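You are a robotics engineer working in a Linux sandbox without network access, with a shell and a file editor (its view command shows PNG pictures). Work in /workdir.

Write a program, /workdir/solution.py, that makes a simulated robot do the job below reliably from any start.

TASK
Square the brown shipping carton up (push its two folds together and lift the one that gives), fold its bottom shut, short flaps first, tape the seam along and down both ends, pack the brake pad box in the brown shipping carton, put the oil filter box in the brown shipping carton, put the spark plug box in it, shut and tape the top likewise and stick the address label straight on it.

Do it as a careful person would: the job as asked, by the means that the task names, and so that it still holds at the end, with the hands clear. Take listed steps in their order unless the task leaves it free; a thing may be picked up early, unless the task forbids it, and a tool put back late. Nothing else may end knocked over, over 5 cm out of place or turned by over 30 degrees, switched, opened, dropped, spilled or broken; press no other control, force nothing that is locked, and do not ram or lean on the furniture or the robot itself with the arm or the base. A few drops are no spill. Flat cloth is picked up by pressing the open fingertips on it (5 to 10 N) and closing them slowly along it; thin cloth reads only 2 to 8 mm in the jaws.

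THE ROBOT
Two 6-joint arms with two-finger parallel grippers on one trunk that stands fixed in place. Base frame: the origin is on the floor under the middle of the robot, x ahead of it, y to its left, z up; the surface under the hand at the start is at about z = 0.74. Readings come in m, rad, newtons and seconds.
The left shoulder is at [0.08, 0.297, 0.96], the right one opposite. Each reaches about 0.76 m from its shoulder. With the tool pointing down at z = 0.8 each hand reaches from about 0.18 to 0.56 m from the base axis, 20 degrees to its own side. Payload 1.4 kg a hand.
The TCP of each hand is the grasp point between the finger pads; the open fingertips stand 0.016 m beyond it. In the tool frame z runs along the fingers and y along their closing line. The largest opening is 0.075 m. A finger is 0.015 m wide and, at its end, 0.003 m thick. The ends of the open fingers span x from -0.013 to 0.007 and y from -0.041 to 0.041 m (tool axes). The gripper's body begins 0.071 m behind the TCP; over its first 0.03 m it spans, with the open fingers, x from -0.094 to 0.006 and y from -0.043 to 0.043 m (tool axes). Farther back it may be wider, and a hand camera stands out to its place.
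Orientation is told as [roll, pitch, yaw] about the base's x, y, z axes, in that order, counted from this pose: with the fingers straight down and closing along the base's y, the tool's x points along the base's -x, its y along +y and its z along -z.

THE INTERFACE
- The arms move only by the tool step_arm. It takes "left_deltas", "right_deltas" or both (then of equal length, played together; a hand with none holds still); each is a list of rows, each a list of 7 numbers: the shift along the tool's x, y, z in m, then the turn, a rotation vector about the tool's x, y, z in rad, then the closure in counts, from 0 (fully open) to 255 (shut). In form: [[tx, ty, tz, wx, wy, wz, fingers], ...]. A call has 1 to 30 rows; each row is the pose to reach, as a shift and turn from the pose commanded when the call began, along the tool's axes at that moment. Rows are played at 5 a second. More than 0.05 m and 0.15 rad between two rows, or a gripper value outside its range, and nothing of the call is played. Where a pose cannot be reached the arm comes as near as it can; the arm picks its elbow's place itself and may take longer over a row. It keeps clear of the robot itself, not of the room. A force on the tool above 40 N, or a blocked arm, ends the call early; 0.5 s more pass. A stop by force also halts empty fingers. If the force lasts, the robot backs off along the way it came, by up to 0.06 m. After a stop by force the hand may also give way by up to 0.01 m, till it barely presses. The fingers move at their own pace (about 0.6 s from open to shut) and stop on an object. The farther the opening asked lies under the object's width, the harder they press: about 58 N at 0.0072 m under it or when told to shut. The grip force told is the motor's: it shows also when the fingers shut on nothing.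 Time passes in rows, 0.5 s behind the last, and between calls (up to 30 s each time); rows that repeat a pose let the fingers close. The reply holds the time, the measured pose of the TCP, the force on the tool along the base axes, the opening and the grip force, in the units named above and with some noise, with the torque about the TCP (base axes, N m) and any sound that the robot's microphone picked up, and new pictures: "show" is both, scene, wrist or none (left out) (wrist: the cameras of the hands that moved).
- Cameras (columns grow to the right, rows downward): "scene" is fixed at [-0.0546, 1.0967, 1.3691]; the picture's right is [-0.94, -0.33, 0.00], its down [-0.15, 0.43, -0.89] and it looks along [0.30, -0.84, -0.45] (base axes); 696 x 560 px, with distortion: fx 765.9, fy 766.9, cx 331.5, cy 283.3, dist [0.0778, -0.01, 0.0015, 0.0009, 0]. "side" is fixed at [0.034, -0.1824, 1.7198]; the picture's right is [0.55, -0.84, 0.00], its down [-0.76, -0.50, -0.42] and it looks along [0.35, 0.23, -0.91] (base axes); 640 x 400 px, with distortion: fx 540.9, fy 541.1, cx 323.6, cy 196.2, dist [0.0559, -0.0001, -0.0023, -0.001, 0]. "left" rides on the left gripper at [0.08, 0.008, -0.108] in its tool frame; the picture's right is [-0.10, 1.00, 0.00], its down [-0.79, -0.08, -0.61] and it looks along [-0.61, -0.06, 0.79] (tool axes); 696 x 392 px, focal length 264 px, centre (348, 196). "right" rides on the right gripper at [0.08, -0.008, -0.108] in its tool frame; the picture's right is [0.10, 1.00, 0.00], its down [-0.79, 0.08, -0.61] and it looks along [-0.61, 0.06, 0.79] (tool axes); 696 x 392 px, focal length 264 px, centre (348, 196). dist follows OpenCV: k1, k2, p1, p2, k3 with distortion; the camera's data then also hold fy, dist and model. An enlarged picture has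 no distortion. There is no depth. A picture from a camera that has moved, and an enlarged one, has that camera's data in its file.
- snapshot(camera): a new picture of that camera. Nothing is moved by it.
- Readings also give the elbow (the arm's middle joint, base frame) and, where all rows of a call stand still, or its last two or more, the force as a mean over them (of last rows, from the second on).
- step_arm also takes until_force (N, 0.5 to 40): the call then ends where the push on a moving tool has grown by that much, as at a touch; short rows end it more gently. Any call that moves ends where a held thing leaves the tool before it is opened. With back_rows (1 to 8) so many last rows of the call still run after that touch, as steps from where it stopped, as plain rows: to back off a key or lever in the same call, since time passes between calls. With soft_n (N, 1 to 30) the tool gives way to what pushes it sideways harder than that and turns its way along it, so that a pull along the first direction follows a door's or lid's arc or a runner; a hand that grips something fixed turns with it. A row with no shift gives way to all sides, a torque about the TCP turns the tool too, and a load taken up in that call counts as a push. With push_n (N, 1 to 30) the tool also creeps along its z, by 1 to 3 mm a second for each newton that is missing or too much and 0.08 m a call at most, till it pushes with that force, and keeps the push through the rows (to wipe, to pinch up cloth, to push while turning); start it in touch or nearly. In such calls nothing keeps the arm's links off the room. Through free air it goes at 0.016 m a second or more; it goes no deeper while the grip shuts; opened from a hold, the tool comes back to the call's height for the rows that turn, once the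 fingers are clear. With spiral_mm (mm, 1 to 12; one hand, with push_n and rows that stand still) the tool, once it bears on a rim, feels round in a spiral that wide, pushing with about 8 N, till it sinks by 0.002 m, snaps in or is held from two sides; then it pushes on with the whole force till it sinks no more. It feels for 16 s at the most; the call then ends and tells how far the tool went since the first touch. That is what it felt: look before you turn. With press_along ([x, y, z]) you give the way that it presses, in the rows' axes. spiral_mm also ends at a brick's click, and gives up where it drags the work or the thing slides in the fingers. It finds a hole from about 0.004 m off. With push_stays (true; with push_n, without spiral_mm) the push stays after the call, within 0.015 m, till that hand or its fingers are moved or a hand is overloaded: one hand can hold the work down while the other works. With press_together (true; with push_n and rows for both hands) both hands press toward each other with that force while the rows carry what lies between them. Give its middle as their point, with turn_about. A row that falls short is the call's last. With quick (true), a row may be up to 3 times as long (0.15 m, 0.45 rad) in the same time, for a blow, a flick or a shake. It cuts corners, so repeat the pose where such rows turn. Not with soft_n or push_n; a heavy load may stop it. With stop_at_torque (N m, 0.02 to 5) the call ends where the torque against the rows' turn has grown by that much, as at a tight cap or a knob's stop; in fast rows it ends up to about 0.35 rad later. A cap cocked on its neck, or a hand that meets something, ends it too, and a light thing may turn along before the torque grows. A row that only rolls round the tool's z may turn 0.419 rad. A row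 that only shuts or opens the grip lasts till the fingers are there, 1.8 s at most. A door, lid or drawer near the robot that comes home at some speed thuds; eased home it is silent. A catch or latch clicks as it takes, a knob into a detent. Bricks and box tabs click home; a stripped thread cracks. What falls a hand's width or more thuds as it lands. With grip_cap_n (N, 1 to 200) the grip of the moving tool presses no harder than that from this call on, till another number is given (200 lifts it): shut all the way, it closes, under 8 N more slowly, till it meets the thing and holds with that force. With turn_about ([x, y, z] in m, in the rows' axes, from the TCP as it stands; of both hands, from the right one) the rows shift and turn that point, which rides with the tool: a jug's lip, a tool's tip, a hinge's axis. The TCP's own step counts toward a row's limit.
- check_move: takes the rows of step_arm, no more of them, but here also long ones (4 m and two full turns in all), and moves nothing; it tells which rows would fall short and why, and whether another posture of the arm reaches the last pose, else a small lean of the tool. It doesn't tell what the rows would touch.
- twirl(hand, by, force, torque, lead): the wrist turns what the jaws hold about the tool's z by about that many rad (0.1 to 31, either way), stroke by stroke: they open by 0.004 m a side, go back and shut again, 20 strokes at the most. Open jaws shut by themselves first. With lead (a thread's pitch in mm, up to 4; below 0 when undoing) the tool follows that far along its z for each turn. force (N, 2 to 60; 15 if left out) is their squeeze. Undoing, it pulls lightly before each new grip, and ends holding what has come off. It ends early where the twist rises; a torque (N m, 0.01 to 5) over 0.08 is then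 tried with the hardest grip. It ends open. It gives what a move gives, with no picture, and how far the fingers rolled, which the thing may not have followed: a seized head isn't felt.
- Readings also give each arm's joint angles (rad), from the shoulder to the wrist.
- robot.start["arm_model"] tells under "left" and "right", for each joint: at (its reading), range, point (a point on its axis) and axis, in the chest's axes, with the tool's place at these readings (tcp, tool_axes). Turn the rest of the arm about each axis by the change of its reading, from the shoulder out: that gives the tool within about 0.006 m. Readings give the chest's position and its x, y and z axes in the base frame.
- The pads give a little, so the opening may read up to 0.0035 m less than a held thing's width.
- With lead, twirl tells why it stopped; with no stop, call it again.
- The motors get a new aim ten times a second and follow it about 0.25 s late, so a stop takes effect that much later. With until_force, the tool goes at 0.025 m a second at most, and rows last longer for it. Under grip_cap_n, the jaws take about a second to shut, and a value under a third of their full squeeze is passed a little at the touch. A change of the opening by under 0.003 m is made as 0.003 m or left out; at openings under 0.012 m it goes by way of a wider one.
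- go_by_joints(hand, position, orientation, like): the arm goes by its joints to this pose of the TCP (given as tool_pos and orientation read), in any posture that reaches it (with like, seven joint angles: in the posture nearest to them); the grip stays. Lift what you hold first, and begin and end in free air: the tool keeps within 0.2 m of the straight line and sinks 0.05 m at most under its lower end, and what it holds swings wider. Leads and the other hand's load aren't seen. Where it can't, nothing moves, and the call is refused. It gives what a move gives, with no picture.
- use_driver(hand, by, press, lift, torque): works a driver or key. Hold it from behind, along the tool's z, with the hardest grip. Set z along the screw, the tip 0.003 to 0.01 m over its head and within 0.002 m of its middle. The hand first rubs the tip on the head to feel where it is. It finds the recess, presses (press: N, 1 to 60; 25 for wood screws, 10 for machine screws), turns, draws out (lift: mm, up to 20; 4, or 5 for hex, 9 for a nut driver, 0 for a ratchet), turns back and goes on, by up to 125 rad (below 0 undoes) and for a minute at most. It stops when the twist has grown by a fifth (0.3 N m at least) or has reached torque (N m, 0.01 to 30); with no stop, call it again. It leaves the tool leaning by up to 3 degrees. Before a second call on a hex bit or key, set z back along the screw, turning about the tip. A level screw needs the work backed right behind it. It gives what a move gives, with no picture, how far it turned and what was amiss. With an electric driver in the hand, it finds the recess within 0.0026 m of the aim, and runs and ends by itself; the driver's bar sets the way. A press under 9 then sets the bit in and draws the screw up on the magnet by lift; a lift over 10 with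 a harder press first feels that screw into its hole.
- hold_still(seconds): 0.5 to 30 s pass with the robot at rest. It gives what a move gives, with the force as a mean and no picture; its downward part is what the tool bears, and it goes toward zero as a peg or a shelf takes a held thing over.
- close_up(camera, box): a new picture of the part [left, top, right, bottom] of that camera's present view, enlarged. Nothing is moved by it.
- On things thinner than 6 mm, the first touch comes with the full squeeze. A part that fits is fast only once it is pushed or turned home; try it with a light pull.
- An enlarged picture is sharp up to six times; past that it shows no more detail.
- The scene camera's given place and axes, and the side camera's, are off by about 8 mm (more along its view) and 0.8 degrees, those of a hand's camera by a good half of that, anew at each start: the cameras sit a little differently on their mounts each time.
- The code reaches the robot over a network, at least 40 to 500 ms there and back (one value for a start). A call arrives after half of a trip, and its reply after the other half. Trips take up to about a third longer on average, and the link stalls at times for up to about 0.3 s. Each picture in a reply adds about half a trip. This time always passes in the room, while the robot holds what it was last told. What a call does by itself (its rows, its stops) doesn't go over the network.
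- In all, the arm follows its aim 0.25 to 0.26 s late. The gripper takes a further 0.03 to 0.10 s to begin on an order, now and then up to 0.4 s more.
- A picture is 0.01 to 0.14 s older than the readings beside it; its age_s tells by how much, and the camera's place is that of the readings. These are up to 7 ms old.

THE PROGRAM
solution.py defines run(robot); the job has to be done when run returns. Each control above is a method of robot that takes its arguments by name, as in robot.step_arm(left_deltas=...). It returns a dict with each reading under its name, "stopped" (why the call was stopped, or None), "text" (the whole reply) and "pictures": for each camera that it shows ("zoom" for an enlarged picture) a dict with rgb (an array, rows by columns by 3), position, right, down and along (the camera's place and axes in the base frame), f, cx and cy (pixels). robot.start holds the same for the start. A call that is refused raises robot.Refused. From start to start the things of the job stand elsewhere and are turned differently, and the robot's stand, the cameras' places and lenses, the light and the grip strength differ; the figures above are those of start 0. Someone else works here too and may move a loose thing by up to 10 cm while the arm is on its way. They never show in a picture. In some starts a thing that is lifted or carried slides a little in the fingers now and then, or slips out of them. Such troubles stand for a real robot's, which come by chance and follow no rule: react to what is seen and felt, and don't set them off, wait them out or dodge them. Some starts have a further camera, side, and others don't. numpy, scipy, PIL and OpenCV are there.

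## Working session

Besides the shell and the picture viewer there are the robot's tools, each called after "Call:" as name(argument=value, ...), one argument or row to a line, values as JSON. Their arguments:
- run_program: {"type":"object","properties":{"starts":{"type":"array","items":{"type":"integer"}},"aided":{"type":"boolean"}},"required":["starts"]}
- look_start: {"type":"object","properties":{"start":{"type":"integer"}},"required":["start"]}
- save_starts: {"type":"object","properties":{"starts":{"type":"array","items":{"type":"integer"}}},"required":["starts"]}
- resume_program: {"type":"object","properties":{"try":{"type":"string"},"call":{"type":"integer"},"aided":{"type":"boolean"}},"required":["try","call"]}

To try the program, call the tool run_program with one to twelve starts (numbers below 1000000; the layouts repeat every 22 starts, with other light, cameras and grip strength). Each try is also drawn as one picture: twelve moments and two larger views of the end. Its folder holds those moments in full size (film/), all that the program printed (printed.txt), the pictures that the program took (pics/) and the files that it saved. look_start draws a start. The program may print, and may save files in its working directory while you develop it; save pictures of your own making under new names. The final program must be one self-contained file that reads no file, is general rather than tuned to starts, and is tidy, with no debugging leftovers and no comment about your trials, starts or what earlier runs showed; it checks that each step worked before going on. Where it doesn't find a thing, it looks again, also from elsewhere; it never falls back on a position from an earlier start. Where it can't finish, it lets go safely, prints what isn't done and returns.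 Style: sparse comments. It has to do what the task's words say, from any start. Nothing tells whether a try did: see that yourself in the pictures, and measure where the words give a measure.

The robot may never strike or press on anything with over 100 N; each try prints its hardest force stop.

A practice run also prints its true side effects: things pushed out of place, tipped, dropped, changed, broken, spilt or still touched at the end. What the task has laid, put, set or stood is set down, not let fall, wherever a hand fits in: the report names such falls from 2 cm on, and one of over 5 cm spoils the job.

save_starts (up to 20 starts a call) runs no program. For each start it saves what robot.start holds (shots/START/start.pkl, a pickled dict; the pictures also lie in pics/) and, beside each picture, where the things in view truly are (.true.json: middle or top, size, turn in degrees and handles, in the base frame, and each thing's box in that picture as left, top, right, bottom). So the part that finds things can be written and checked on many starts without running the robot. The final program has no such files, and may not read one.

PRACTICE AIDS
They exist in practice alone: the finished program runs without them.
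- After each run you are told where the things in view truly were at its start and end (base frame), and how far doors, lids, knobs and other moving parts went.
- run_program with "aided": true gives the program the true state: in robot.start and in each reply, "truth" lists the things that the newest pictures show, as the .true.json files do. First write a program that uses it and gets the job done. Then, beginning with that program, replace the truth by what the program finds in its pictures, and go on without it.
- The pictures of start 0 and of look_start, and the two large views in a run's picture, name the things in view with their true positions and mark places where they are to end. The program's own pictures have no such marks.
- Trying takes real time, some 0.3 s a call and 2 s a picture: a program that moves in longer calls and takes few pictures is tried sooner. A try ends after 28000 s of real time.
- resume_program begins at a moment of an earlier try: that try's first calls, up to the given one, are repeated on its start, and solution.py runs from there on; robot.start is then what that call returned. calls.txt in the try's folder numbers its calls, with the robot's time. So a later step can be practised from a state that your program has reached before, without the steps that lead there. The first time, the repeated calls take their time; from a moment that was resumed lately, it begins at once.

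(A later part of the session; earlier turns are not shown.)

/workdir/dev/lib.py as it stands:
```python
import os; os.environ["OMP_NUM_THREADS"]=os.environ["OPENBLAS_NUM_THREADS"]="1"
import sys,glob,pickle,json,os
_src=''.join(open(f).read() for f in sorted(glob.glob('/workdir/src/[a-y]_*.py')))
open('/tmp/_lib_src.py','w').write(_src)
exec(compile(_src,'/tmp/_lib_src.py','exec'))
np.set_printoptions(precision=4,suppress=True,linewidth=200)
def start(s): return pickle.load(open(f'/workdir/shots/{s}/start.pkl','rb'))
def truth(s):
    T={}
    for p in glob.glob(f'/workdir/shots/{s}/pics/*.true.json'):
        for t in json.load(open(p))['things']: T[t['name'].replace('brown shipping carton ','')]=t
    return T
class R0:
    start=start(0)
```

```bash
cd /workdir && cat src/i_fold.py && diff dev/src_063/i_fold.py src/i_fold.py
```

```text
# ---------------------------------------------------------------- squaring and folding

class Folder(Worker):
    @staticmethod
    def on_fold(B, angle):
        """The right hand with its fingertips on the fold between the right and back walls, at this wall angle."""
        R = rx(rad(np.interp(deg(angle), (0, 90, 150), (28, 35, 15)))) @ down(0, rad(15))
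        return B @ tip_at(vec(0, -LENGTH / 2 - WIDTH * math.cos(angle), BOARD + WIDTH * math.sin(angle)), R, TIP + (0, 0.003, 0))

    @staticmethod
    def backstop(B):
        return B @ tip_at(vec(0, LENGTH / 2 + 0.014, 0), rx(rad(-28)) @ down(0, rad(15)))

    def bend(self, B, start, end, along, backstop=False, speed=0.07):
        """Carries the fold along its arc, bearing on the right wall toward its hinge."""
        wall = B[:3, :3] @ vec(0, -math.cos(end), math.sin(end))
        across = B[:3, :3] @ vec(0, math.sin(end), math.cos(end))
        push = {"right": -along * wall + (3.5 * min(1.0, end) if end > start else 0) * across}
        if backstop:
            push["left"] = -0.8 * (push["right"] @ B[:3, 1]) * B[:3, 1] - 3 * UP
        angles = np.linspace(start, end, 2 + int(abs(end - start) / 0.15))[1:]
        return self.body.move(right=[self.on_fold(B, a) for a in angles], push=push, speed=speed)

    def open_carton(self, height):
        """Pushes the two folds together and lifts the right one; returns the floor frame if the walls came upright."""
        body, B = self.body, self.carton.floor()
        y, stop = B[:3, 1], self.backstop(B)
        flat = self.carton.angle < rad(6)
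        start = rad(2) if flat else self.carton.angle
        inward = y * math.cos(start) - UP * math.sin(start)
        beside = shifted(self.on_fold(B, start), -0.016 * inward)
        self.approach("carton", shifted(stop, 0.035 * UP), shifted(beside, 0.03 * UP), grip=FISTS)
        body.move(shifted(stop, 0.018 * UP), shifted(beside, 0.01 * UP), speed=0.05)
        for side in SIDES[:1 + flat]:
            body.touch(side, -0.03 * UP)
            if body.arm[side].tip[2] > TABLE + 0.009:
                raise Failed(f"the {side} hand does not get down to the table")
        lift = flat * (body.right.tip[2] + height - apply(beside, TIP)[2])
        B = shifted(B, (apply(inv(B), body.left.tip)[1] - 0.003 - LENGTH / 2) * y + lift * UP)
        hook = self.on_fold(B, start)
        body.move(right=[shifted(beside, lift * UP), shifted(hook, -0.013 * inward)], push={"left": -3 * UP}, speed=0.03, hold=1)
        body.settle("right", tolerance=0.002, along=UP, tries=3 * flat)
        body.move(right=shifted(hook, -0.002 * inward), speed=0.03)
        body.move(right=shifted(hook, -0.007 * inward), speed=0.03, hold=1)
        body.settle("right", tolerance=0.0012, along=UP, tries=5 * flat)
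        angle, aim, force = start, start, 8.0
        for _ in range(16):
            self.bend(B, angle, aim, force, True, 0.03 + 0.06 * angle)
            fold = apply(inv(B), apply(body.right.pose, TIP + (0, 0.003, 0))) - (0, -LENGTH / 2, BOARD)
            angle, reach = math.atan2(fold[2], -fold[1]), np.linalg.norm(fold[1:]) - WIDTH
            self.check(f'open f={force:.0f} aim={deg(aim):.0f} angle={deg(angle):.1f} reach={reach:.3f} left={(body.left.tip - apply(body.left.aim, TIP)) @ y:.3f}')
            if reach < -0.022 or angle > rad(55):
                break
            aim = min(max(aim, 1.5 * angle - start / 2) + rad(1.5), angle + rad(11.5))
            force = min(force + 3.5, 29) if angle < rad(15) or reach > 0.004 else max(force - 4, 12)
        if angle > rad(55) and abs(reach) < 0.022:
            aslant = turned(body.left.aim, body.left.tip, -rad(9) * B[:3, 0])
            body.move(left=aslant)
            self.bend(B, angle, rad(97), 11, True)
            self.check('raised')
            if body.right.miss(UP) < 0.012:
                body.move(left=[shifted(aslant, 0.02 * y + 0.02 * UP), shifted(stop, 0.17 * y + 0.16 * UP)], push={"left": STILL}, speed=0.2)
                return B
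        body.move(*(shifted(body.arm[side].aim, (0.02 * SIGN[side] * y + 0.04 * UP)) for side in SIDES), push=SLACK, speed=0.05)
        return None

    def overbend(self, B):
        """Bends the walls well past upright, so that they spring back to about square."""
        body = self.body
        self.check('upright')
        if body.right.miss(UP) > 0.015:
            raise Failed("the fingers have slipped off the fold")
        self.bend(B, rad(97), rad(115), 9)
        self.check('half')
        self.bend(B, rad(115), rad(140), 5, speed=0.05)
        body.move(right=body.right.aim, hold=2)
        self.check('bent')
        self.bend(B, rad(140), rad(90), 2, speed=0.1)
        body.move(right=shifted(body.right.aim, 0.04 * UP - 0.02 * B[:3, 1]), push={"right": STILL})
        self.carton.T, self.carton.angle = pose((*B[:2, 3], TABLE + WIDTH / 2 + BOARD), B[:3, :3]), math.pi / 2
        self.check('free')

    @staticmethod
    def on_short_flap(L, side, angle, face=1, radius=0.055):
        """Fingertips on a short flap's outer face, or with a face of -1 on its inner one."""
        s, degrees = SIGN[side], deg(angle)
        roll = np.interp(degrees, (-50, 0, 100, 140), (40, 20, 20, 3)) if face > 0 else np.interp(degrees, (-50, 0), (10, 2))
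        inward, outward = vec(0, -s * math.sin(angle), math.cos(angle)), vec(0, s * math.cos(angle), math.sin(angle))
        point = vec(np.interp(degrees, (80, 115), (-0.026, -0.034)), s * (LENGTH + BOARD) / 2, HINGE[side]) + radius * inward + face * (BOARD / 2 + 0.002) * outward
        return L @ tip_at(point, rx(-s * rad(roll)) @ down(0, rad(np.interp(degrees, (90, 130), (15, 0)))))

    def sweep(self, L, start, end, face=1, **args):
        angles = np.radians(np.linspace(start, end, 2 + int(abs(end - start) / 15)))
        self.body.move(**{side: [self.on_short_flap(L, side, a, face) for a in angles] for side in SIDES}, **args)

    def fold_short(self, deepest):
        """Both hands fold the short flaps in, past level by as much as they will spring back."""
        body, L = self.body, self.carton.level()
        start = min(*self.carton.short_flaps(), 80)
        self.approach("carton", **{side: self.on_short_flap(L, side, rad(start - 22)) for side in SIDES}, grip=FISTS)
        self.sweep(L, start - 15, 90, speed=0.07)
        self.sweep(L, 90, deepest, speed=0.06)
        force = 2.5
        for _ in range(4):
            inward = {side: -L[:3, :3] @ vec(0, SIGN[side] * math.cos(rad(deepest)), math.sin(rad(deepest))) for side in SIDES}
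            body.move(push={side: force * inward[side] for side in SIDES}, hold=4)
            short = np.mean([(apply(arm.aim, TIP) - arm.tip) @ inward[side] for side, arm in body.arm.items()])
            force = np.clip(force + 250 * short, 0, 9)
            self.check(f'folded {short:.4f} {force:.1f}')
        for side, arm in body.arm.items():
            _, y, z = apply(inv(L), arm.tip)
            self.carton.fold(min(90, 0.61 * deg(math.atan2(LENGTH / 2 - SIGN[side] * y, z - HINGE[side]) + 0.07)), side)
        print('expected', self.carton.short_flaps())  # dev
        self.sweep(L, deepest, 120, speed=0.1, push=SLACK)
        self.sweep(L, 120, 30, speed=0.12)
        self.check('back')

    def spread_short(self):
        """Bends the short flaps outward to make room for a hand."""
        body, L = self.body, self.carton.level()
        inside = {side: self.on_short_flap(L, side, rad(22), -1) for side in SIDES}
        self.approach("carton", **{side: shifted(T, 0.06 * UP) for side, T in inside.items()}, grip=FISTS)
        body.move(**inside, speed=0.08)
        self.sweep(L, 10, -75, -1, speed=0.06, hold=15)
        self.check('spread')
        self.sweep(L, -75, -5, -1, speed=0.12)
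        body.move(**{side: shifted(arm.aim, 0.04 * UP) for side, arm in body.arm.items()})
        self.carton.fold(-28, *SIDES)
        self.eyes.note()
        self.check('back')
        body.rest()

    def fold_long(self, side):
        """One hand folds the long flap on its side. The other backs the carton on the opposite flap or, once that is folded, astride its hinge."""
        body, L, mate = self.body, self.carton.level(), OTHER[side]
        angle, backed = self.carton.long_flap(side), self.carton.long_flap(mate)
        radius, low = 0.064, np.interp(backed, (0, rad(45)), (0.044, 0.022))
        on_hinge = mate == "left" and backed > rad(35)
        span = {"left": 0.032 if on_hinge else SHUT, "right": 0.06}

        def facing(hand, a):
            return L[:3, :3] @ vec(SIGN[hand] * math.cos(a), 0, math.sin(a))

        def point(hand, a, r):
            return apply(L, (SIGN[hand] * (WIDTH + BOARD) / 2, 0, HINGE["front"])) + r * facing(hand, a + math.pi / 2)

        def on_flap(hand, a, r, off=0.0, R=None):
            return poking(point(hand, a, r) + off * facing(hand, a), posture[hand] if R is None else R, -facing(hand, a), span[hand])

        def backing(off=0.0, R=None):
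            R = posture[mate] if R is None else R
            if on_hinge:
                return poking(point(mate, 0, 0) + (off - 0.006) * facing(mate, rad(35)), R, -facing(mate, rad(35)), span[mate])
            return on_flap(mate, backed + rad(8) * (off == 0), low, off, R)

        def best_posture(hand, clear, working):
            if hand == "right":
                options = [down(0, rad(pitch)) for pitch in (45, 38, 52, 30, 60)]
            else:
                ranges = ((-90,), (25, 38, 50), (55, 45)) if on_hinge else ((0, -110, -90, -130), (40, 15, 55), (20, 0, 35))
                options = [leaning(down(rad(yaw), rad(pitch)), vec(1, 0, 0), rad(lean)) for yaw, pitch, lean in itertools.product(*ranges)]
            R, merit = body.best(hand, L[:3, :3] @ options, lambda R: [clear(R)], width=span[hand],
                                 also=lambda R: min(0.7, body.merit(hand, working(R), ("carton",), span[hand])))
            print('posture', hand, (R[:, 2] @ L[:3, :3]).round(2), round(merit, 2))  # dev
            return R
        posture = {side: best_posture(side, lambda R: on_flap(side, angle, radius, 0.028, R), lambda R: [on_flap(side, a, radius, 0, R) for a in (angle, 0.8, 1.57)]),
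                   mate: best_posture(mate, lambda R: backing(0.028, R), lambda R: [backing(0, R)])}
        self.approach("carton", **{side: on_flap(side, angle, radius, 0.025), mate: backing(0.025)}, grip=span)
        body.move(**{side: on_flap(side, angle, radius, 0.006), mate: backing(0.006)}, speed=0.05, hold=1)
        body.settle(*SIDES, along=UP)
        angle, slant, force, give = angle + rad(6), rad(35) if on_hinge else min(backed + rad(8), rad(50)), 6.0, STILL
        body.move(**{side: on_flap(side, angle, radius), mate: backing()}, speed=0.05)
        for _ in range(12):
            aim = angle + rad(14)
            push = {side: -force * facing(side, angle + rad(6)), mate: -force * math.cos(angle + rad(6)) / math.cos(slant) * facing(mate, slant)}
            body.move(**{side: shifted(on_flap(side, aim, 0.064 - 0.006 * aim), give / 2)}, push=push, speed=0.06, hold=1, rows=2)
            give = ((body.arm[mate].tip - apply(body.arm[mate].aim, TIP)) @ facing(mate, slant) / math.cos(slant) + 0.002) * facing(mate, 0)
            tip = point(side, aim, 0.064 - 0.006 * aim) + body.arm[side].tip - apply(body.arm[side].aim, TIP) - give / 2 - point(side, 0, 0)
            radius = math.hypot(tip @ L[:3, 0], tip[2])
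            angle = math.atan2(-tip @ facing(side, 0), tip[2]) - 0.002 / radius
            force = np.clip(force + 10 * (aim - angle - 0.05), 3, 15)
            self.check(f'fold {deg(angle):.0f} f={force:.1f} r={radius:.3f} give={give @ L[:3, 0]:.3f}')
            slipped = not 0.04 < radius < FLAP or np.linalg.norm(give) > 0.02
            if slipped or angle > rad(62):
                break
        L = shifted(L, give)
        if not slipped and angle > rad(62):
            radius, angle = min(radius, 0.066), math.pi / 2
            body.move(**{side: on_flap(side, angle, radius)}, push={side: -max(8, force) * UP, mate: STILL}, speed=0.05)
            body.move(**{mate: backing(0.02)}, hold=12)
            self.check('flat')
        back = [on_flap(side, a, radius, 0.003) for a in np.linspace(angle, angle / 2, 4)]
        body.move(**{side: back, mate: backing(0.02)}, push=SLACK, speed=0.06)
        body.move(**{side: on_flap(side, angle / 2, radius, 0.045), mate: backing(0.05)})
        self.carton.fold(0.56 * deg(angle), self.carton.long_wall(side))
        self.check('back')
58,59c58
<         opened = angle > rad(55) and abs(reach) < 0.022
<         if opened:
---
>         if angle > rad(55) and abs(reach) < 0.022:
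63,64c62,65
<             body.move(left=[shifted(aslant, 0.02 * y + 0.02 * UP), shifted(stop, 0.17 * y + 0.16 * UP)], push={"left": STILL}, speed=0.2)
<             return B
---
>             self.check('raised')
>             if body.right.miss(UP) < 0.012:
>                 body.move(left=[shifted(aslant, 0.02 * y + 0.02 * UP), shifted(stop, 0.17 * y + 0.16 * UP)], push={"left": STILL}, speed=0.2)
>                 return B
71a73,74
>         if body.right.miss(UP) > 0.015:
>             raise Failed("the fingers have slipped off the fold")
```

```bash
cd /workdir && cat src/y_job.py src/z_run.py src/f_models.py
```

```text
# ---------------------------------------------------------------- the job

LOOSE = ("carton", "gun", *GOODS)


class Job(Worker):
    def __init__(self, robot):
        body = Body(robot)
        super().__init__(body, Eyes(body))
        self.taped = set()
        self.mover, self.folder, self.taper, self.packer, self.labeller = (
            kind(self.body, self.eyes) for kind in (Mover, Folder, Taper, Packer, Labeller))

    def on_table(self, points):
        """How far the points stay inside the table's edges."""
        local = apply(inv(self.eyes.pose("table")), points) - TABLETOP / 2 * (1, 0, 0)
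        return (TABLETOP / 2 - np.abs(local))[..., :2].min(-1)

    def standing_merits(self, spot, half, overhang=0.0):
        rim = apply(spot, [(x * half[0], y * half[1], z) for x in np.linspace(-1, 1, 7) for y in np.linspace(-1, 1, 7) for z in (0.01, 0.07)])
        yield (self.on_table(rim).min() + overhang) / 0.012
        yield min(box_distance(rim, box).min() for name, box in self.body.boxes.items() if name.startswith(("feeder", "leaflet"))) / 0.035

    @staticmethod
    def first_turn(start, end):
        return [start @ pose((-0.015, 0, HEIGHTS[0])), end @ pose(0.16 * UP, ry(rad(70)))]

    def turning_merits(self, spot):
        yield from self.standing_merits(spot, (0.08, 0.11))
        L = shifted(spot, HEIGHTS[3] * UP)
        yield 0.5 + self.body.merit("left", [self.packer.lowered(L, name, 1, 0) for name in GOODS], ("table", *LOOSE), 0)
        yield from (self.mover.best_pinch(side, self.first_turn(spot, spot), LOOSE)[1] for side in SIDES)

    def squaring_merits(self, B):
        body, folder = self.body, self.folder
        yield from self.standing_merits(B @ pose((0, -WIDTH / 2, 0)), (0.127, 0.18), 0.06)
        yield body.merit("right", [shifted(folder.on_fold(B, 0), -0.016 * B[:3, 1]), folder.on_fold(B, rad(140))], ("table", *LOOSE), 0)
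        yield body.merit("left", [folder.backstop(B)], ("table", *LOOSE), 0)
        yield from (0.15 + self.mover.best_pinch(side, self.first_turn(B, self.turn_spot), LOOSE)[1] for side in SIDES)

    def taping_merits(self, spot):
        yield from self.standing_merits(spot, (0.08, 0.11), 0.035)
        for height in HEIGHTS[1::2]:
            yield from self.taper.merits(shifted(spot, height * UP), LOOSE)
            frames = [shifted(blend(self.turn_spot, spot, t), (height + rise) * UP) for t, rise in ((0, 0.015), (0.5, 0.04), (0.75, 0.04), (1, 0.015))]
            yield from (self.mover.best_pinch(side, frames, LOOSE)[1] for side in SIDES)

    def station_merits(self, S):
        balls = apply(S, GUN_BALLS[:, :3])
        yield self.on_table(balls[5:]).min() / 0.02
        yield (box_distance(balls, self.body.boxes["feeder"]) - GUN_BALLS[:, 3]).min() / 0.025
        yield self.body.merit("right", [shifted(S @ Taper.GRASP, z * UP) for z in (0, 0.08)], ("table", *LOOSE))

    def plan(self):
        """Chooses where the carton is squared, turned and taped, and where the gun lies ready to hand."""
        def spots(xs, ys, yaws, liked):
            numbers = sorted(itertools.product(xs, ys, np.radians(yaws)), key=lambda p: np.linalg.norm((p - liked) * (1, 1, 0.2)))
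            return [on_table(p) for p in numbers]
        self.turn_spot, m1 = choose(spots(np.arange(0.35, 0.5, 0.01), np.arange(0.02, 0.17, 0.02), [0, -10, 10], vec(0.37, 0.02, 0)), self.turning_merits, 0.6)
        here = vec(*self.carton.floor()[:2, 3], 0)
        self.flat_spot, self.flat_merit = choose(spots(np.arange(0.36, 0.5, 0.02), np.arange(-0.02, 0.2, 0.02), [0, 10, 20], here), self.squaring_merits, 0.8)
        self.tape_spot, m3 = choose(spots(np.arange(0.36, 0.52, 0.02), np.arange(-0.12, 0.1, 0.02), range(25, 76, 5), vec(0.44, -0.06, rad(55))),
                                    self.taping_merits, 0.8)
        x, y, _ = apply(self.eyes.pose("gun"), ROLL)
        stations = spots(x + np.arange(-0.24, 0.01, 0.04), y + np.arange(-0.06, 0.1, 0.03), [25, 35, 45, 55], vec(x, y, rad(35)))
        self.gun_station, m4 = choose(stations @ pose(-ROLL * (1, 1, 0)), self.station_merits, 0.7)
        for S, m in ((self.turn_spot, self.turning_merits), (self.flat_spot, self.squaring_merits), (self.tape_spot, self.taping_merits), (self.gun_station, self.station_merits)):  # dev
            print('spot', m.__name__[:4], S[:2, 3].round(2), round(deg(azimuth(S[:3, 0]))), np.minimum(1, np.round(list(m(S)), 1)))  # dev

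    def free_places(self, name, zones, merit_of, waiting=0):
        """Poses for a box, the best first: of good merit, well clear of all else, and leaving room for the boxes that wait."""
        zones = zones + [(T, half + 0.017 * (other in GOODS)) for other, (T, half) in self.body.boxes.items() if other not in (name, "table")]
        grid = itertools.product(np.arange(0.26, 0.66, 0.03), np.arange(-0.05, 0.56, 0.025), np.radians(range(-180, 180, 30)))
        rated = [(P, self.packer.clearance(name, P, zones) / 0.03) for P in map(on_table, grid) if self.on_table(P[:3, 3]) > 0.045]
        rated = [(P, min(merit, merit_of(P) + 0.05)) for P, merit in rated if merit > 0.4]
        rated = [(P, merit) for P, merit in rated if merit > 0.4]
        points = np.array([P[:2, 3] for P, _ in rated])

        def worth(P, merit):
            spread = np.linalg.norm(points - P[:2, 3], axis=1).max() / (0.11 * waiting) if waiting else 1
            return min(1, merit, spread) - 0.5 * math.dist(P[:2, 3], (0.38, 0.38))
        return [P for P, _ in sorted(rated, key=lambda place: -worth(*place))]

    def park(self, zones, spot, wanted=tuple(GOODS)):
        """Moves boxes out of the zones and to where the left hand can pack them from; the right hand passes far ones on."""
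        packer, eyes = self.packer, self.eyes

        def misplaced():
            return [name for name in wanted if name in eyes.placed
                    and (packer.clearance(name, eyes.pose(name), zones) < 0 or packer.handy(name, eyes.pose(name), spot) < 0.2)]

        def act(_):
            names = misplaced()
            for side, name in (*itertools.product(SIDES, names), *itertools.product(["left"], packer.beside(*names))):
                if side == "left":
                    goals = self.free_places(name, zones, lambda P: packer.handy(name, P, spot), len(names) - 1)
                else:
                    goals = self.free_places(name, [], lambda P: max(packer.ease("left", name, P @ H) for H in packer.grasps(name, (30,))))
                plan, merit = packer.plan_shift(side, name, goals)
                print('park', name, side, len(goals), merit)  # dev
                if merit > 0.1:
                    return packer.shift_box(side, name, *plan)
            raise Failed("a box is out of the hands' reach")
        self.achieve("bring the goods to hand", lambda: not misplaced(), act, 9)

    def hand_zones(self, spot):
        """Where the left hand will be when it turns the carton that stands on this spot."""
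        frames = self.first_turn(spot, self.turn_spot)
        hand = frames[0] @ self.mover.pinching("left", *self.mover.best_pinch("left", frames, LOOSE)[0], LENGTH / 2 + 0.02)
        return [(hand @ pose(ball[:3]), np.full(3, ball[3] + 0.013)) for ball in PALM if ball[3] > 0.02]

    def work_zones(self):
        B, target = self.carton.floor(), self.flat_spot
        zones = [(blend(B, target, t) @ pose((0, -WIDTH / 2, 0)), vec(0.137, 0.19, 1)) for t in (0.3, 0.6, 1)]
        zones += [(target @ pose((0, 0.1, 0)), vec(0.1, 0.08, 1)), (self.turn_spot, vec(0.137, 0.17, 1)), (self.tape_spot, vec(0.12, 0.17, 1))]
        return zones + self.hand_zones(target) + self.hand_zones(self.turn_spot)

    def achieve(self, what, done, act, tries=3):
        """Acts until a look shows that the step is done; the act is told how often it has failed."""
        failures = moves = 0
        while not done():
            if failures >= tries or moves > 5:
                raise Failed(f"could not {what}")
            try:
                act(failures)
                self.eyes.look()
            except Moved as trouble:
                print(trouble)
                moves += 1
                continue
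            except Failed as trouble:
                print(f"trying to {what}: {trouble}")
                self.recover()
            failures += 1
        self.mark(what)

    def recover(self):
        body, eyes = self.body, self.eyes
        for side in SIDES[::-1]:
            with contextlib.suppress(Failed):
                body.withdraw(side)
        lost = {arm.load: arm for arm in body.arm.values() if arm.load in eyes.things and arm.width < 0.008}
        for name, arm in lost.items():
            eyes.put(name, eyes.pose(name))
            arm.let_go()
        eyes.look()
        for name in lost:
            eyes.take(name)
            if name not in GOODS or not self.packer.inside(name):
                eyes.put(name, eyes.pose(name))
                eyes.look(name)
        for side, arm in body.arm.items():
            if arm.load in GOODS:
                self.packer.put_on_table(side, arm.load, eyes.pose(arm.load))

    def bring_gun(self, goal):
        self.achieve("move the tape gun", lambda: not self.body.right.load and near(self.eyes.pose("gun"), goal, 0.02, 0.15),
                     lambda _: self.taper.shift_gun(goal))

    def square(self):
        def act(failures):
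            self.park(self.zones, self.turn_spot)
            self.achieve("slide the flat carton", lambda: near(self.carton.floor(), self.flat_spot, 0.03, 0.15)
                         and min(self.squaring_merits(self.carton.floor())) > self.flat_merit / 2, lambda _: self.mover.slide_flat(self.flat_spot))
            B = self.folder.open_carton((0.005, 0.004, 0.0065, 0.003, 0.008)[failures])
            if B is not None:
                self.folder.overbend(B)
        self.achieve("square the carton", lambda: self.carton.angle > rad(74), act, 5)

    def turn_to(self, turns):
        def act(failures):
            if failures:
                with contextlib.suppress(Failed):
                    self.park(self.zones + self.hand_zones(on_table(carton_numbers(self.carton))), self.turn_spot)
            self.mover.turn(self.turn_spot)
        self.achieve("turn the carton", lambda: self.carton.turns() == turns, act, 6)

    def place(self, spot, slack=1.0):
        self.achieve("place the carton", lambda: near(on_table(carton_numbers(self.carton)), spot, 0.022 * slack, 0.11 * slack),
                     lambda failures: self.mover.place(spot, failures in (2, 4)), 6)

    def fold(self, what, walls, done, act):
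        self.eyes.loosen(*walls)
        self.achieve(what, done, act, 4)
        self.eyes.loosen()

    def shut(self):
        def fold_long(_):
            self.place(self.tape_spot, 1.5)
            self.folder.fold_long(side)
        self.fold("fold the short flaps", SIDES, lambda: min(self.carton.short_flaps()) > 84, lambda failures: self.folder.fold_short(150 + 4 * failures))
        self.place(self.tape_spot)
        for side in SIDES:
            self.fold("fold a long flap", [self.carton.long_wall(side)], lambda: self.carton.long_flap(side) > rad(38), fold_long)

    def tape(self):
        def act(_):
            try:
                self.bring_gun(self.gun_station)
                self.place(self.tape_spot, 1.5 if min(self.taper.merits(self.carton.level(), LOOSE)) > 0.45 else 0.5)
                self.taper.tape()
                self.bring_gun(self.gun_station)
                self.taper.inspect()
            except Failed:
                self.carton.fold(55, "front", "back")
                self.eyes.loosen("front", "back")
                raise
            self.taped.add(self.carton.upper_end())
        self.achieve("tape the seam", lambda: self.carton.upper_end() in self.taped, act)

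    def pack(self):
        def act(_):
            self.park([], None, [name])
            self.packer.pack(name)
        self.fold("spread the short flaps", SIDES, lambda: max(self.carton.short_flaps()) < -12, lambda _: self.folder.spread_short())
        for name in GOODS:
            self.achieve(f"pack the {name}", lambda: self.packer.inside(name), act)

    def prepare(self):
        self.eyes.survey()
        self.plan()
        self.zones = self.work_zones()
        self.bring_gun(self.gun_station)

    def turn_over(self):
        self.place(self.turn_spot)
        self.turn_to(2)
        self.turn_to(3)

    def label(self):
        self.place(self.turn_spot)
        self.achieve("stick the label on", self.labeller.stuck, lambda _: self.labeller.stick())
        self.labeller.inspect()

    def let_go(self):
        """Sets down what the hands hold and takes them clear."""
        for step in (self.recover, lambda: self.taper.home is None or self.bring_gun(self.taper.home), self.body.rest):
            with contextlib.suppress(Failed):
                step()

    def run(self):
        steps = {"find the things": self.prepare,
                 "square the carton": self.square,
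                 "turn its bottom up": lambda: self.turn_to(1),
                 "fold the bottom shut": self.shut,
                 "tape the bottom": self.tape,
                 "turn the carton over": self.turn_over,
                 "pack the goods": self.pack,
                 "fold the top shut": self.shut,
                 "tape the top": self.tape,
                 "put the tape gun back": lambda: self.bring_gun(self.taper.home),
                 "stick the label on": self.label}
        for k, step in enumerate(steps.values()):
            try:
                step()
            except Failed as trouble:
                print(f"Stopped: {trouble}. Not done: {', '.join(list(steps)[k:])}.")
                return self.let_go()
        print("The carton is packed, taped and labelled.")


def run(robot):
    Job(robot).run()


# ---------------------------------------------------------------- models of the things

FLAPS = [(wall, end) for end in END for wall in HINGE]


def on_table(p):
    return pose((p[0], p[1], TABLE), rz(p[2]))


def rigid(spread, prisms, offset=np.eye(4)):
    return Thing(np.zeros(3), spread, prisms, lambda p: [on_table(p) @ offset] * len(prisms))


def gun_prisms():
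    return [drum(ROLL, ROLL_RADIUS, 0.024, "tape"), drum(ROLL + 0.024 * UP, 0.037, 0.0005, "red"),
            block(vec(0.0635, 0.0095, 0.0145), "red", (0.0015, 0, 0.0295)), drum(ROLLER, ROLLER_RADIUS, 0.026, "dark", 12)]


def carton_at(p):
    """The carton by x, y, yaw, the walls' angle, its quarter turns and the flaps' angles."""
    turns = round(p[4]) % 4
    height = HEIGHTS[turns] - (turns % 2 == 0) * WIDTH / 2 * (1 - math.sin(p[3]))
    return Carton(on_table(p) @ pose(height * UP, ry(turns * math.pi / 2)), p[3], zip(FLAPS, p[5:]))


def carton_numbers(carton):
    return np.r_[carton.T[:2, 3], azimuth(carton.level()[:3, 0]), carton.angle, carton.turns(), [carton.flaps[flap] for flap in FLAPS]]


def carton_steps(p, loose):
    """Search steps for the carton's numbers; folded flaps brace its walls, and only loose flaps can have moved."""
    return np.r_[0.016, 0.016, 0.12, 0.12 * (max(p[5:]) < 1.4), 0, [0.3 * (flap in loose) for flap in FLAPS]]


def carton_mishaps(p):
    """What else a failed step may have left of a carton with these numbers: turned on, or with its walls at another angle."""
    angles = np.radians([2, 40, 82]) if round(p[4]) == 0 else []
    shifts = [np.r_[heading(p[2] + math.pi / 2) * WIDTH / 2 * (math.cos(p[3]) - math.cos(a)), a - p[3], 0] for a in angles]
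    return [p + np.r_[shift, np.zeros(8)] for shift in shifts + [np.eye(5)[4]] * (round(p[4]) < 3)]


def held_gun(arm, H):
    """The gun in the jaws, where it can pivot about their closing line more easily than move otherwise."""
    return Thing(np.zeros(6), (0.004, 0.002, 0.004, 0.02, 0.15, 0.02), gun_prisms(), lambda p: [arm.pose @ nudge(p) @ inv(H)] * 4)


def models():
    """The table's origin is the middle of its front edge, the leaflet's that of its board's foot."""
    flat = np.r_[0, 0, 0, rad(2), np.zeros(9)]
    things = {"table": rigid((0.1, 0.2, 0.2), [block(TABLETOP / 2, "table", TABLETOP / 2 * (1, 0, -1))]),
              "carton": Thing(flat, [0.03, 0.03, 0.3, 0.1, 0.001] + [0.1] * 8, [block(half, "card") for _, half in carton_at(flat).panels().values()],
                              lambda p: [T for T, _ in carton_at(p).panels().values()]),
              "leaflet": rigid((0.05, 0.05, 0.2), [block(vec(0.001, 0.21, 0.1525), "white", (0, 0, 0.1525))], pose(R=ry(rad(30)))),
              "gun": rigid((0.03, 0.03, 0.3), gun_prisms()),
              "feeder": rigid((0.03, 0.03, 0.3), [block(vec(0.054, 0.059, 0.036), "dark", (0.002, 0, 0.0365)),
                                                  block(LABEL / 2 + (0, 0, 0.0002), "white", (-0.0265, 0, 0.0735))])}
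    for (name, size), colour in zip(GOODS.items(), ("red", "blue", "yellow")):
        things[name] = rigid((0.03, 0.03, 0.5), [block(size * (0.5, 0.5, 0.45), colour, size * (0, 0, 0.55))])
    return things
```

```bash
cd /workdir && cut -c1-220 runs/064_start69/out.txt | head -120
```

```text
survey table 0.93 [ 0.235 -0.114 -0.118] 
survey carton 0.92 [ 0.414 -0.136 -0.119] 
survey gun 0.77 [ 0.308 -0.548 -0.105] [4 0 1]
survey feeder 0.87 [ 0.503 -0.429 -0.12 ] [2 0 0]
survey leaflet 0.89 [ 0.661 -0.187 -0.121] 
survey brake pad box 0.92 [0.495 0.212 1.404] [-1  1  0]
survey oil filter box 0.79 [0.519 0.076 1.243] [ 0  1 -1]
survey spark plug box 0.89 [0.403 0.26  0.844] [-1  0  0]
flaws left [  2   8   4  39  39  43  -1  -1   1   5 -11  18  20]
flaws right [  2   6   1  78 -20  23   0   1  -1   3 -11  17  19]
spot turn [0.39 0.02] 0 [1.  1.  1.  0.7 0.8]
spot squa [0.44 0.02] 10 [1. 1. 1. 1. 1. 1.]
spot tapi [ 0.44 -0.06] 55 [1.  1.  1.  1.  1.  1.  0.9 1.  1.  1.  1.  0.9]
spot stat [ 0.35 -0.66] 35 [1. 1. 1.]
park brake pad box left 206 0.6
shift brake pad box left 0 [0.38  0.375 0.74 ]
see 0 #30 brake pad box 0.87 0 1 0 1s
set down [-0.0028 -0.0004  0.0013]
see 1 #45 brake pad box 0.87 -1 1 0 1s
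see 2 #49 carton 0.91 0 1 0 -1 0 0 0 0 0 0 0 0 0 2s
park oil filter box left 190 0.6
shift oil filter box left 0 [0.53  0.375 0.74 ]
see 3 #56 oil filter box 0.63 -1 2 0 1s
set down [ 0.0022  0.0022 -0.0042]
see 4 #71 oil filter box 0.73 0 3 0 1s
see 5 #75 carton 0.92 0 1 0 -1 0 0 0 0 0 0 0 0 0 2s
park spark plug box left 110 0.6
shift spark plug box left 0 [0.47 0.3  0.74]
see 6 #82 spark plug box 0.84 -1 -1 1 1s
set down [-0.0026 -0.001  -0.0011]
see 7 #97 spark plug box 0.86 -1 1 0 1s
see 8 #101 carton 0.91 0 1 0 -1 0 0 0 0 0 0 0 0 0 2s
MARK 00_bring 101 t 133.2
see 9 #108 carton 0.86 0 0 0 -1 0 0 0 0 0 0 0 0 0 2s
see 10 #119 carton 0.92 0 1 0 0 0 0 0 0 0 0 0 0 0 2s
MARK 01_slide 119 t 159.0
see 11 #125 carton 0.83 0 0 0 0 0 0 0 0 0 0 0 0 0 2s
#133 open f=8 aim=2 angle=2.4 reach=-0.006 left=-0.001 le=[ 0 -1  0] re=[-2  6  1]: th=2  c=[442 -48 746] yaw=7 turn=-0 tilt=0 FL=[0 5 2] FR=[ 6 -7 -1]
#134 open f=12 aim=4 angle=3.5 reach=-0.007 left=-0.001 le=[ 0 -1  0] re=[-6  6 -2]: th=2  c=[439 -48 747] yaw=6 turn=0 tilt=-0 FL=[ 0 10  4] FR=[  4 -12   1]
#135 open f=15 aim=6 angle=4.9 reach=-0.007 left=-0.000 le=[-1  0  0] re=[-8  6 -3]: th=2  c=[438 -48 749] yaw=6 turn=0 tilt=-1 FL=[-2 12  4] FR=[  4 -14  -2]
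#136 open f=18 aim=8 angle=6.8 reach=-0.008 left=-0.000 le=[-1  0  0] re=[-11   6  -4]: th=2  c=[437 -48 751] yaw=5 turn=0 tilt=-2 FL=[-2 15  4] FR=[  2 -18  -2]
#137 open f=22 aim=11 angle=8.2 reach=-0.009 left=-0.000 le=[0 0 0] re=[-14   6  -7]: th=7  c=[434 -48 753] yaw=4 turn=0 tilt=0 FL=[-1 17  4] FR=[  2 -21  -2]
#138 open f=26 aim=13 angle=9.9 reach=-0.011 left=-0.001 le=[-1 -1  0] re=[-18   7  -9]: th=9  c=[432 -47 755] yaw=4 turn=-0 tilt=0 FL=[-2 20  4] FR=[  1 -23  -1]
#139 open f=29 aim=15 angle=11.8 reach=-0.012 left=0.000 le=[0 0 0] re=[-23   6 -11]: th=11  c=[428 -46 757] yaw=2 turn=0 tilt=-0 FL=[-4 23  4] FR=[  4 -27  -1]
#140 open f=29 aim=18 angle=14.2 reach=-0.013 left=0.001 le=[1 1 0] re=[-28   6 -13]: th=12  c=[426 -45 760] yaw=1 turn=0 tilt=0 FL=[-2 24  4] FR=[  1 -27   0]
#141 open f=29 aim=22 angle=17.7 reach=-0.014 left=0.002 le=[2 2 0] re=[-33   6 -14]: th=16  c=[424 -43 764] yaw=0 turn=-0 tilt=0 FL=[-3 23  2] FR=[  2 -27   1]
#142 open f=25 aim=27 angle=22.7 reach=-0.013 left=0.002 le=[2 2 0] re=[-32   3 -15]: th=20  c=[424 -41 770] yaw=0 turn=-0 tilt=0 FL=[-3 18  3] FR=[  0 -22   2]
  STOP 143 stopped in row 3 (left hand): the force on the tool passed its limit at 40 N (the readings
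trying to square the carton: stopped in row 3 (left hand): the force on the tool passed its limit at 40 N (the readings are from after the stop); the commanded pose is now the measured one
BAD 12 #151 carton 0.40 27 -27 10 -5 0 0 0 0 0 0 0 0 0 7s
BAD 13 #156 carton 0.27 135 -282 3 -6 0 0 0 0 0 0 0 0 0 10s
  msg 157 heard: thud
see 14 #161 carton 0.54 -1 2 0 -2 0 -1 0 1 0 -1 1 1 -1 7s
MARK 02_bring 161 t 223.1
BAD 15 #167 carton 0.36 -1 2 0 -1 0 -1 0 1 0 -1 1 1 0 7s
see 16 #172 carton 0.61 0 1 0 -5 0 -1 0 1 0 -1 1 1 0 2s
see 17 #186 carton 0.45 0 3 0 -5 0 -1 0 1 0 -1 1 1 -1 8s
BAD 17 #186 spark plug box -0.01 -63 199 2 1s
MARK 03_slide 186 t 270.5
BAD 18 #193 carton 0.44 1 1 0 -5 0 -1 0 1 0 -1 1 1 -1 7s
BAD 18 #193 spark plug box -0.01 -63 199 2 1s
#203 open f=8 aim=2 angle=2.7 reach=-0.013 left=-0.002 le=[-1 -2  0] re=[-6 12  1]: th=7  c=[450 -39 758] yaw=7 turn=-2 tilt=7 FL=[-2  6  3] FR=[ 6 -6 -2]
#204 open f=12 aim=5 angle=4.2 reach=-0.014 left=-0.002 le=[-1 -2  0] re=[-8 12 -2]: th=8  c=[448 -39 760] yaw=7 turn=-2 tilt=7 FL=[-1  9  3] FR=[ 4 -9 -3]
#205 open f=15 aim=7 angle=5.9 reach=-0.014 left=-0.002 le=[-1 -2  0] re=[-11  12  -4]: th=10  c=[447 -39 762] yaw=6 turn=-2 tilt=7 FL=[-2 10  2] FR=[  1 -12  -4]
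#206 open f=18 aim=9 angle=8.5 reach=-0.014 left=-0.002 le=[-1 -2  0] re=[-11  12  -4]: th=12  c=[446 -38 765] yaw=6 turn=-2 tilt=7 FL=[-2 14  3] FR=[  1 -14  -2]
#207 open f=22 aim=13 angle=12.6 reach=-0.014 left=-0.002 le=[-2 -2  0] re=[-10  11  -5]: th=16  c=[446 -38 769] yaw=6 turn=-2 tilt=7 FL=[-3 16  3] FR=[  5 -17  -1]
#208 open f=26 aim=19 angle=17.3 reach=-0.014 left=-0.002 le=[-2 -3  0] re=[-10  10 -10]: th=20  c=[446 -37 775] yaw=6 turn=-2 tilt=7 FL=[-4 18  2] FR=[  3 -21   0]
#209 open f=22 aim=26 angle=23.8 reach=-0.013 left=-0.002 le=[-1 -2  0] re=[-11   7 -11]: th=26  c=[445 -35 782] yaw=6 turn=-2 tilt=7 FL=[-4 15  2] FR=[  2 -17   1]
#210 open f=18 aim=35 angle=33.4 reach=-0.010 left=-0.002 le=[-1 -2  0] re=[-11   4 -10]: th=35  c=[444 -30 794] yaw=6 turn=-2 tilt=7 FL=[-1 12  2] FR=[  1 -14   2]
#211 open f=14 aim=45 angle=43.5 reach=-0.008 left=-0.002 le=[-1 -2  0] re=[-11   1  -8]: th=45  c=[444 -23 804] yaw=6 turn=-2 tilt=7 FL=[-1  8  2] FR=[  1 -10   2]
#212 open f=12 aim=55 angle=55.2 reach=-0.005 left=-0.001 le=[-1 -1  0] re=[-10   1  -3]: th=57  c=[443 -13 815] yaw=6 turn=-1 tilt=8 FL=[-1  8  3] FR=[ 1 -9  5]
#214 raised le=[-3 -2 -1] re=[-7 10  5]: th=104  c=[438  47 835] yaw=7 turn=0 tilt=9 FL=[0 1 5] FR=[-3 -2 12]
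#215 upright le=[8 0 2] re=[-7 11  5]: th=104 ft=3 c=[438  47 834] yaw=7 turn=0 tilt=9 FL=[-1  0 -2] FR=[-4 -2 13]
#216 half le=[ 0 -1  2] re=[-9 15  4]: th=125 ft=3 c=[435  73 826] yaw=7 turn=0 tilt=8 FL=[ 1 -1 -2] FR=[-5  0  9]
#218 bent le=[ 0 -1  2] re=[-11  -7  24]: th=135 ft=3 fb=9 rb=-7 c=[434  81 810] yaw=8 turn=-9 tilt=2 FL=[ 1 -1 -3] FR=[-6 -7 16]
#220 free le=[ 0 -1  2] re=[6 2 5]: th=86  c=[452   1 830] yaw=10 turn=-1 tilt=6 FL=[-1  0 -3] FR=[ 0  0 -2]
see 19 #224 carton 0.52 2 1 0 -4 0 -2 0 1 0 -1 1 -1 1 9s
BAD 19 #224 spark plug box 0.20 -71 179 13 1s
MARK 04_square 224 t 335.7
```

```bash
cd /workdir && ls runs/064_start69 | head -30; cd dev; python3 lg.py ../runs/064_start69 140 175 left right carton 2>&1 | cut -c1-260 | head -60; cat lg.py | head -40
```

```text
calls.txt
film
film.png
log.pkl
out.txt
pics
printed.txt
snaps.pkl
solution.py
state_00_bring.pkl
state_01_slide.pkl
state_02_bring.pkl
state_03_slide.pkl
state_04_square.pkl
140 step t=187.4 n=1 | l tip=[0.419 0.132 0.742] e=[1 1 0] F=[-2 24  4] w=0.0 g=39.0 | r tip=[ 0.433 -0.217  0.774] e=[-28   6 -13] F=[  1 -27   0] w=0.0 g=42.0 | brown shi [0.424, 0.028, 0.742] y-89.0 t0  
141 step t=188.5 n=2 | l tip=[0.42  0.134 0.742] e=[2 2 0] F=[-3 23  2] w=0.0 g=38.9 | r tip=[ 0.428 -0.214  0.782] e=[-33   6 -14] F=[  2 -27   1] w=0.0 g=43.1 | brown shi [0.424, 0.029, 0.742] y-90.0 t0  
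142 step t=189.9 n=3 | l tip=[0.42  0.134 0.742] e=[2 2 0] F=[-3 18  3] w=0.0 g=38.6 | r tip=[ 0.428 -0.211  0.794] e=[-32   3 -15] F=[  0 -22   2] w=0.0 g=42.7 | brown shi [0.424, 0.029, 0.742] y-90.0 t0  
143 step t=191.2 n=3 | l tip=[0.422 0.14  0.741] e=[ 4  8 -1] F=[0 4 3] w=0.0 g=38.7 | r tip=[ 0.428 -0.217  0.8  ] e=[-31 -11 -24] F=[ 0 -3  1] w=0.0 g=43.0 | brown shi [0.425, 0.031, 0.746] y-90.0 t2  stopped in row 3 (left hand): the force on the tool passe
144 go_b t=192.1 n=0 | l tip=[0.422 0.139 0.741] e=[0 0 0] F=[1 0 0] w=0.0 g=39.8 | r tip=[ 0.428 -0.218  0.8  ] e=[ 0 -2  0] F=[ 0 -1  0] w=0.0 g=42.9 | brown shi [0.425, 0.03, 0.742] y-90.0 t0  
145 step t=194.9 n=11 | l tip=[0.422 0.139 0.741] e=[0 0 0] F=[1 1 1] w=0.0 g=39.0 | r tip=[ 0.428 -0.217  0.859] e=[-1  1 -2] F=[ 0  0 -2] w=0.0 g=42.9 | brown shi [0.425, 0.03, 0.742] y-90.0 t0  
146 go_b t=195.8 n=0 | l tip=[0.422 0.14  0.741] e=[0 0 0] F=[ 0 -1 -1] w=0.0 g=38.8 | r tip=[ 0.427 -0.217  0.859] e=[-2  1 -1] F=[ 0  0 -4] w=0.0 g=42.5 | brown shi [0.425, 0.03, 0.742] y-90.0 t0  
147 step t=198.8 n=11 | l tip=[0.422 0.147 0.796] e=[ 0 -1 -2] F=[ 0 -1 -3] w=0.0 g=39.4 | r tip=[ 0.427 -0.217  0.859] e=[-2  1 -1] F=[ 0  0 -3] w=0.0 g=43.1 | brown shi [0.42, 0.041, 0.774] y-92.0 t11  
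148 snap t=None n=0 | brown shi [0.419, 0.041, 0.774] y-92.0 t11  
149 snap t=None n=0 | brown shi [0.419, 0.041, 0.774] y-92.0 t11  
150 snap t=None n=0 | brown shi [0.419, 0.041, 0.774] y-92.0 t11  
151 snap t=None n=0 | brown shi [0.419, 0.041, 0.774] y-92.0 t11  
152 step t=209.9 n=10 | l tip=[0.302 0.358 0.985] e=[-1  0  1] F=[ 0 -1 -4] w=0.0 g=39.8 | r tip=[ 0.301 -0.397  0.986] e=[-2  1  1] F=[4 0 2] w=0.0 g=43.9 | brown shi [0.306, 0.282, 0.91] y-86.0 t45  
153 snap t=None n=0 | brown shi [0.305, 0.282, 0.91] y-86.0 t45  
154 snap t=None n=0 | brown shi [0.305, 0.282, 0.91] y-86.0 t45  
155 snap t=None n=0 | brown shi [0.305, 0.282, 0.91] y-86.0 t45  
156 snap t=None n=0 | brown shi [0.305, 0.282, 0.91] y-86.0 t45  
157 step t=223.1 n=9 | l tip=[0.425 0.129 0.975] e=[ 0  0 -4] F=[-5  0 -1] w=0.0 g=38.8 | r tip=[ 0.425 -0.211  0.978] e=[ 0 -2 -2] F=[-6  1 -2] w=0.0 g=43.3 | brown shi [0.383, 0.212, 0.758] y-80.0 t7  
158 snap t=None n=0 | brown shi [0.383, 0.212, 0.758] y-80.0 t7  
159 snap t=None n=0 | brown shi [0.383, 0.212, 0.758] y-80.0 t7  
160 snap t=None n=0 | brown shi [0.383, 0.212, 0.758] y-80.0 t7  
161 snap t=None n=0 
162 step t=234.6 n=12 | l tip=[0.368 0.271 0.774] e=[-3 -2 -2] F=[1 0 3] w=0.0 g=39.0 | r tip=[0.41  0.048 0.777] e=[-1  1  1] F=[-5 -6  1] w=0.0 g=43.1 
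163 step t=235.7 n=2 | l tip=[0.369 0.273 0.775] e=[-2 -1 -1] F=[ 4 -1  0] w=0.0 g=39.0 | r tip=[0.411 0.048 0.777] e=[0 1 1] F=[-6 -7  1] w=0.0 g=43.4 
164 snap t=None n=0 
165 snap t=None n=0 | brown shi [0.383, 0.212, 0.757] y-80.0 t6  
166 snap t=None n=0 | brown shi [0.383, 0.212, 0.757] y-80.0 t6  
167 snap t=None n=0 | brown shi [0.383, 0.212, 0.757] y-80.0 t6  
168 step t=248.3 n=17 | l tip=[0.304 0.357 0.987] e=[1 0 3] F=[-1 -1 -3] w=0.0 g=38.5 | r tip=[ 0.301 -0.397  0.987] e=[-2  0  2] F=[ 3 -1  2] w=0.0 g=42.8 | brown shi [0.383, 0.213, 0.758] y-80.0 t7  
169 snap t=None n=0 | brown shi [0.383, 0.213, 0.758] y-80.0 t7  
170 snap t=None n=0 | brown shi [0.383, 0.213, 0.758] y-80.0 t7  
171 snap t=None n=0 | brown shi [0.383, 0.213, 0.758] y-80.0 t7  
172 snap t=None n=0 | brown shi [0.383, 0.213, 0.758] y-80.0 t7  
173 step t=255.8 n=17 | l tip=[0.368 0.274 0.774] e=[-4  1 -2] F=[0 1 4] w=0.0 g=38.8 | r tip=[0.411 0.048 0.774] e=[ 0  2 -2] F=[-6 -6  0] w=0.0 g=43.2 | brown shi [0.383, 0.213, 0.757] y-80.0 t6  
174 step t=256.9 n=2 | l tip=[0.368 0.274 0.774] e=[-3  1 -2] F=[ 4  1 -1] w=0.0 g=39.0 | r tip=[0.411 0.048 0.775] e=[ 0  2 -1] F=[-6 -6  1] w=0.0 g=42.6 | brown shi [0.383, 0.212, 0.757] y-80.0 t6  
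175 step t=257.9 n=2 | l tip=[0.37  0.273 0.774] e=[-1  0 -2] F=[ 3  0 -1] w=0.0 g=38.9 | r tip=[0.411 0.048 0.775] e=[ 0  2 -1] F=[-6 -6 -1] w=0.0 g=43.3 | brown shi [0.383, 0.212, 0.758] y-80.0 t6  
import sys
from lib import *
L=pickle.load(open(sys.argv[1]+'/log.pkl','rb')); a,b=int(sys.argv[2]),int(sys.argv[3]); what=sys.argv[4:] or ['left','right']
ST=pickle.load(open(sorted(glob.glob(sys.argv[1]+'/state*'))[0],'rb')) if 'pose' not in L[0] else None
for l in L:
    if a<=l['n']<=b:
        r=l['r']; o=f"{l['n']} {l['name'][:4]} t={r.get('clock')} n={max(len(l['kw'].get(s+'_deltas',[])) for s in SIDES)}"
        for s in SIDES:
            if s in what and s+'_tool_pos' in r:
                R=Rotation.from_euler("xyz", r[s+"_orientation"]).as_matrix()@DOWN_POSE; T=l['pose'][s] if 'pose' in l else true_tool(s,np.delete(r[s+'_joint angles'],2),ST['arms'][s]['flaws'])
                o+=f" | {s[0]} tip={apply(T,TIP).round(3)} e={np.round(1000*(T[:3,3]-l['aim'][s][:3,3])).astype(int)} F={np.round(r[s+'_wrist_force']).astype(int)} w={r[s+'_grip_width']} g={r[s+'_gripper_force']}"
        for t in r.get('truth') or []:
            if any(w in t['name'] for w in what if w not in SIDES) and 'flap' not in t['name'] and 'wall' not in t['name'] and 'inside' not in t['name']: o+=f" | {t['name'][:9]} {t['centre']} y{t['yaw']} t{t.get('tilt')} {t.get('handles','')}"
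        print(o, (r.get('stopped') or '')[:60])
```

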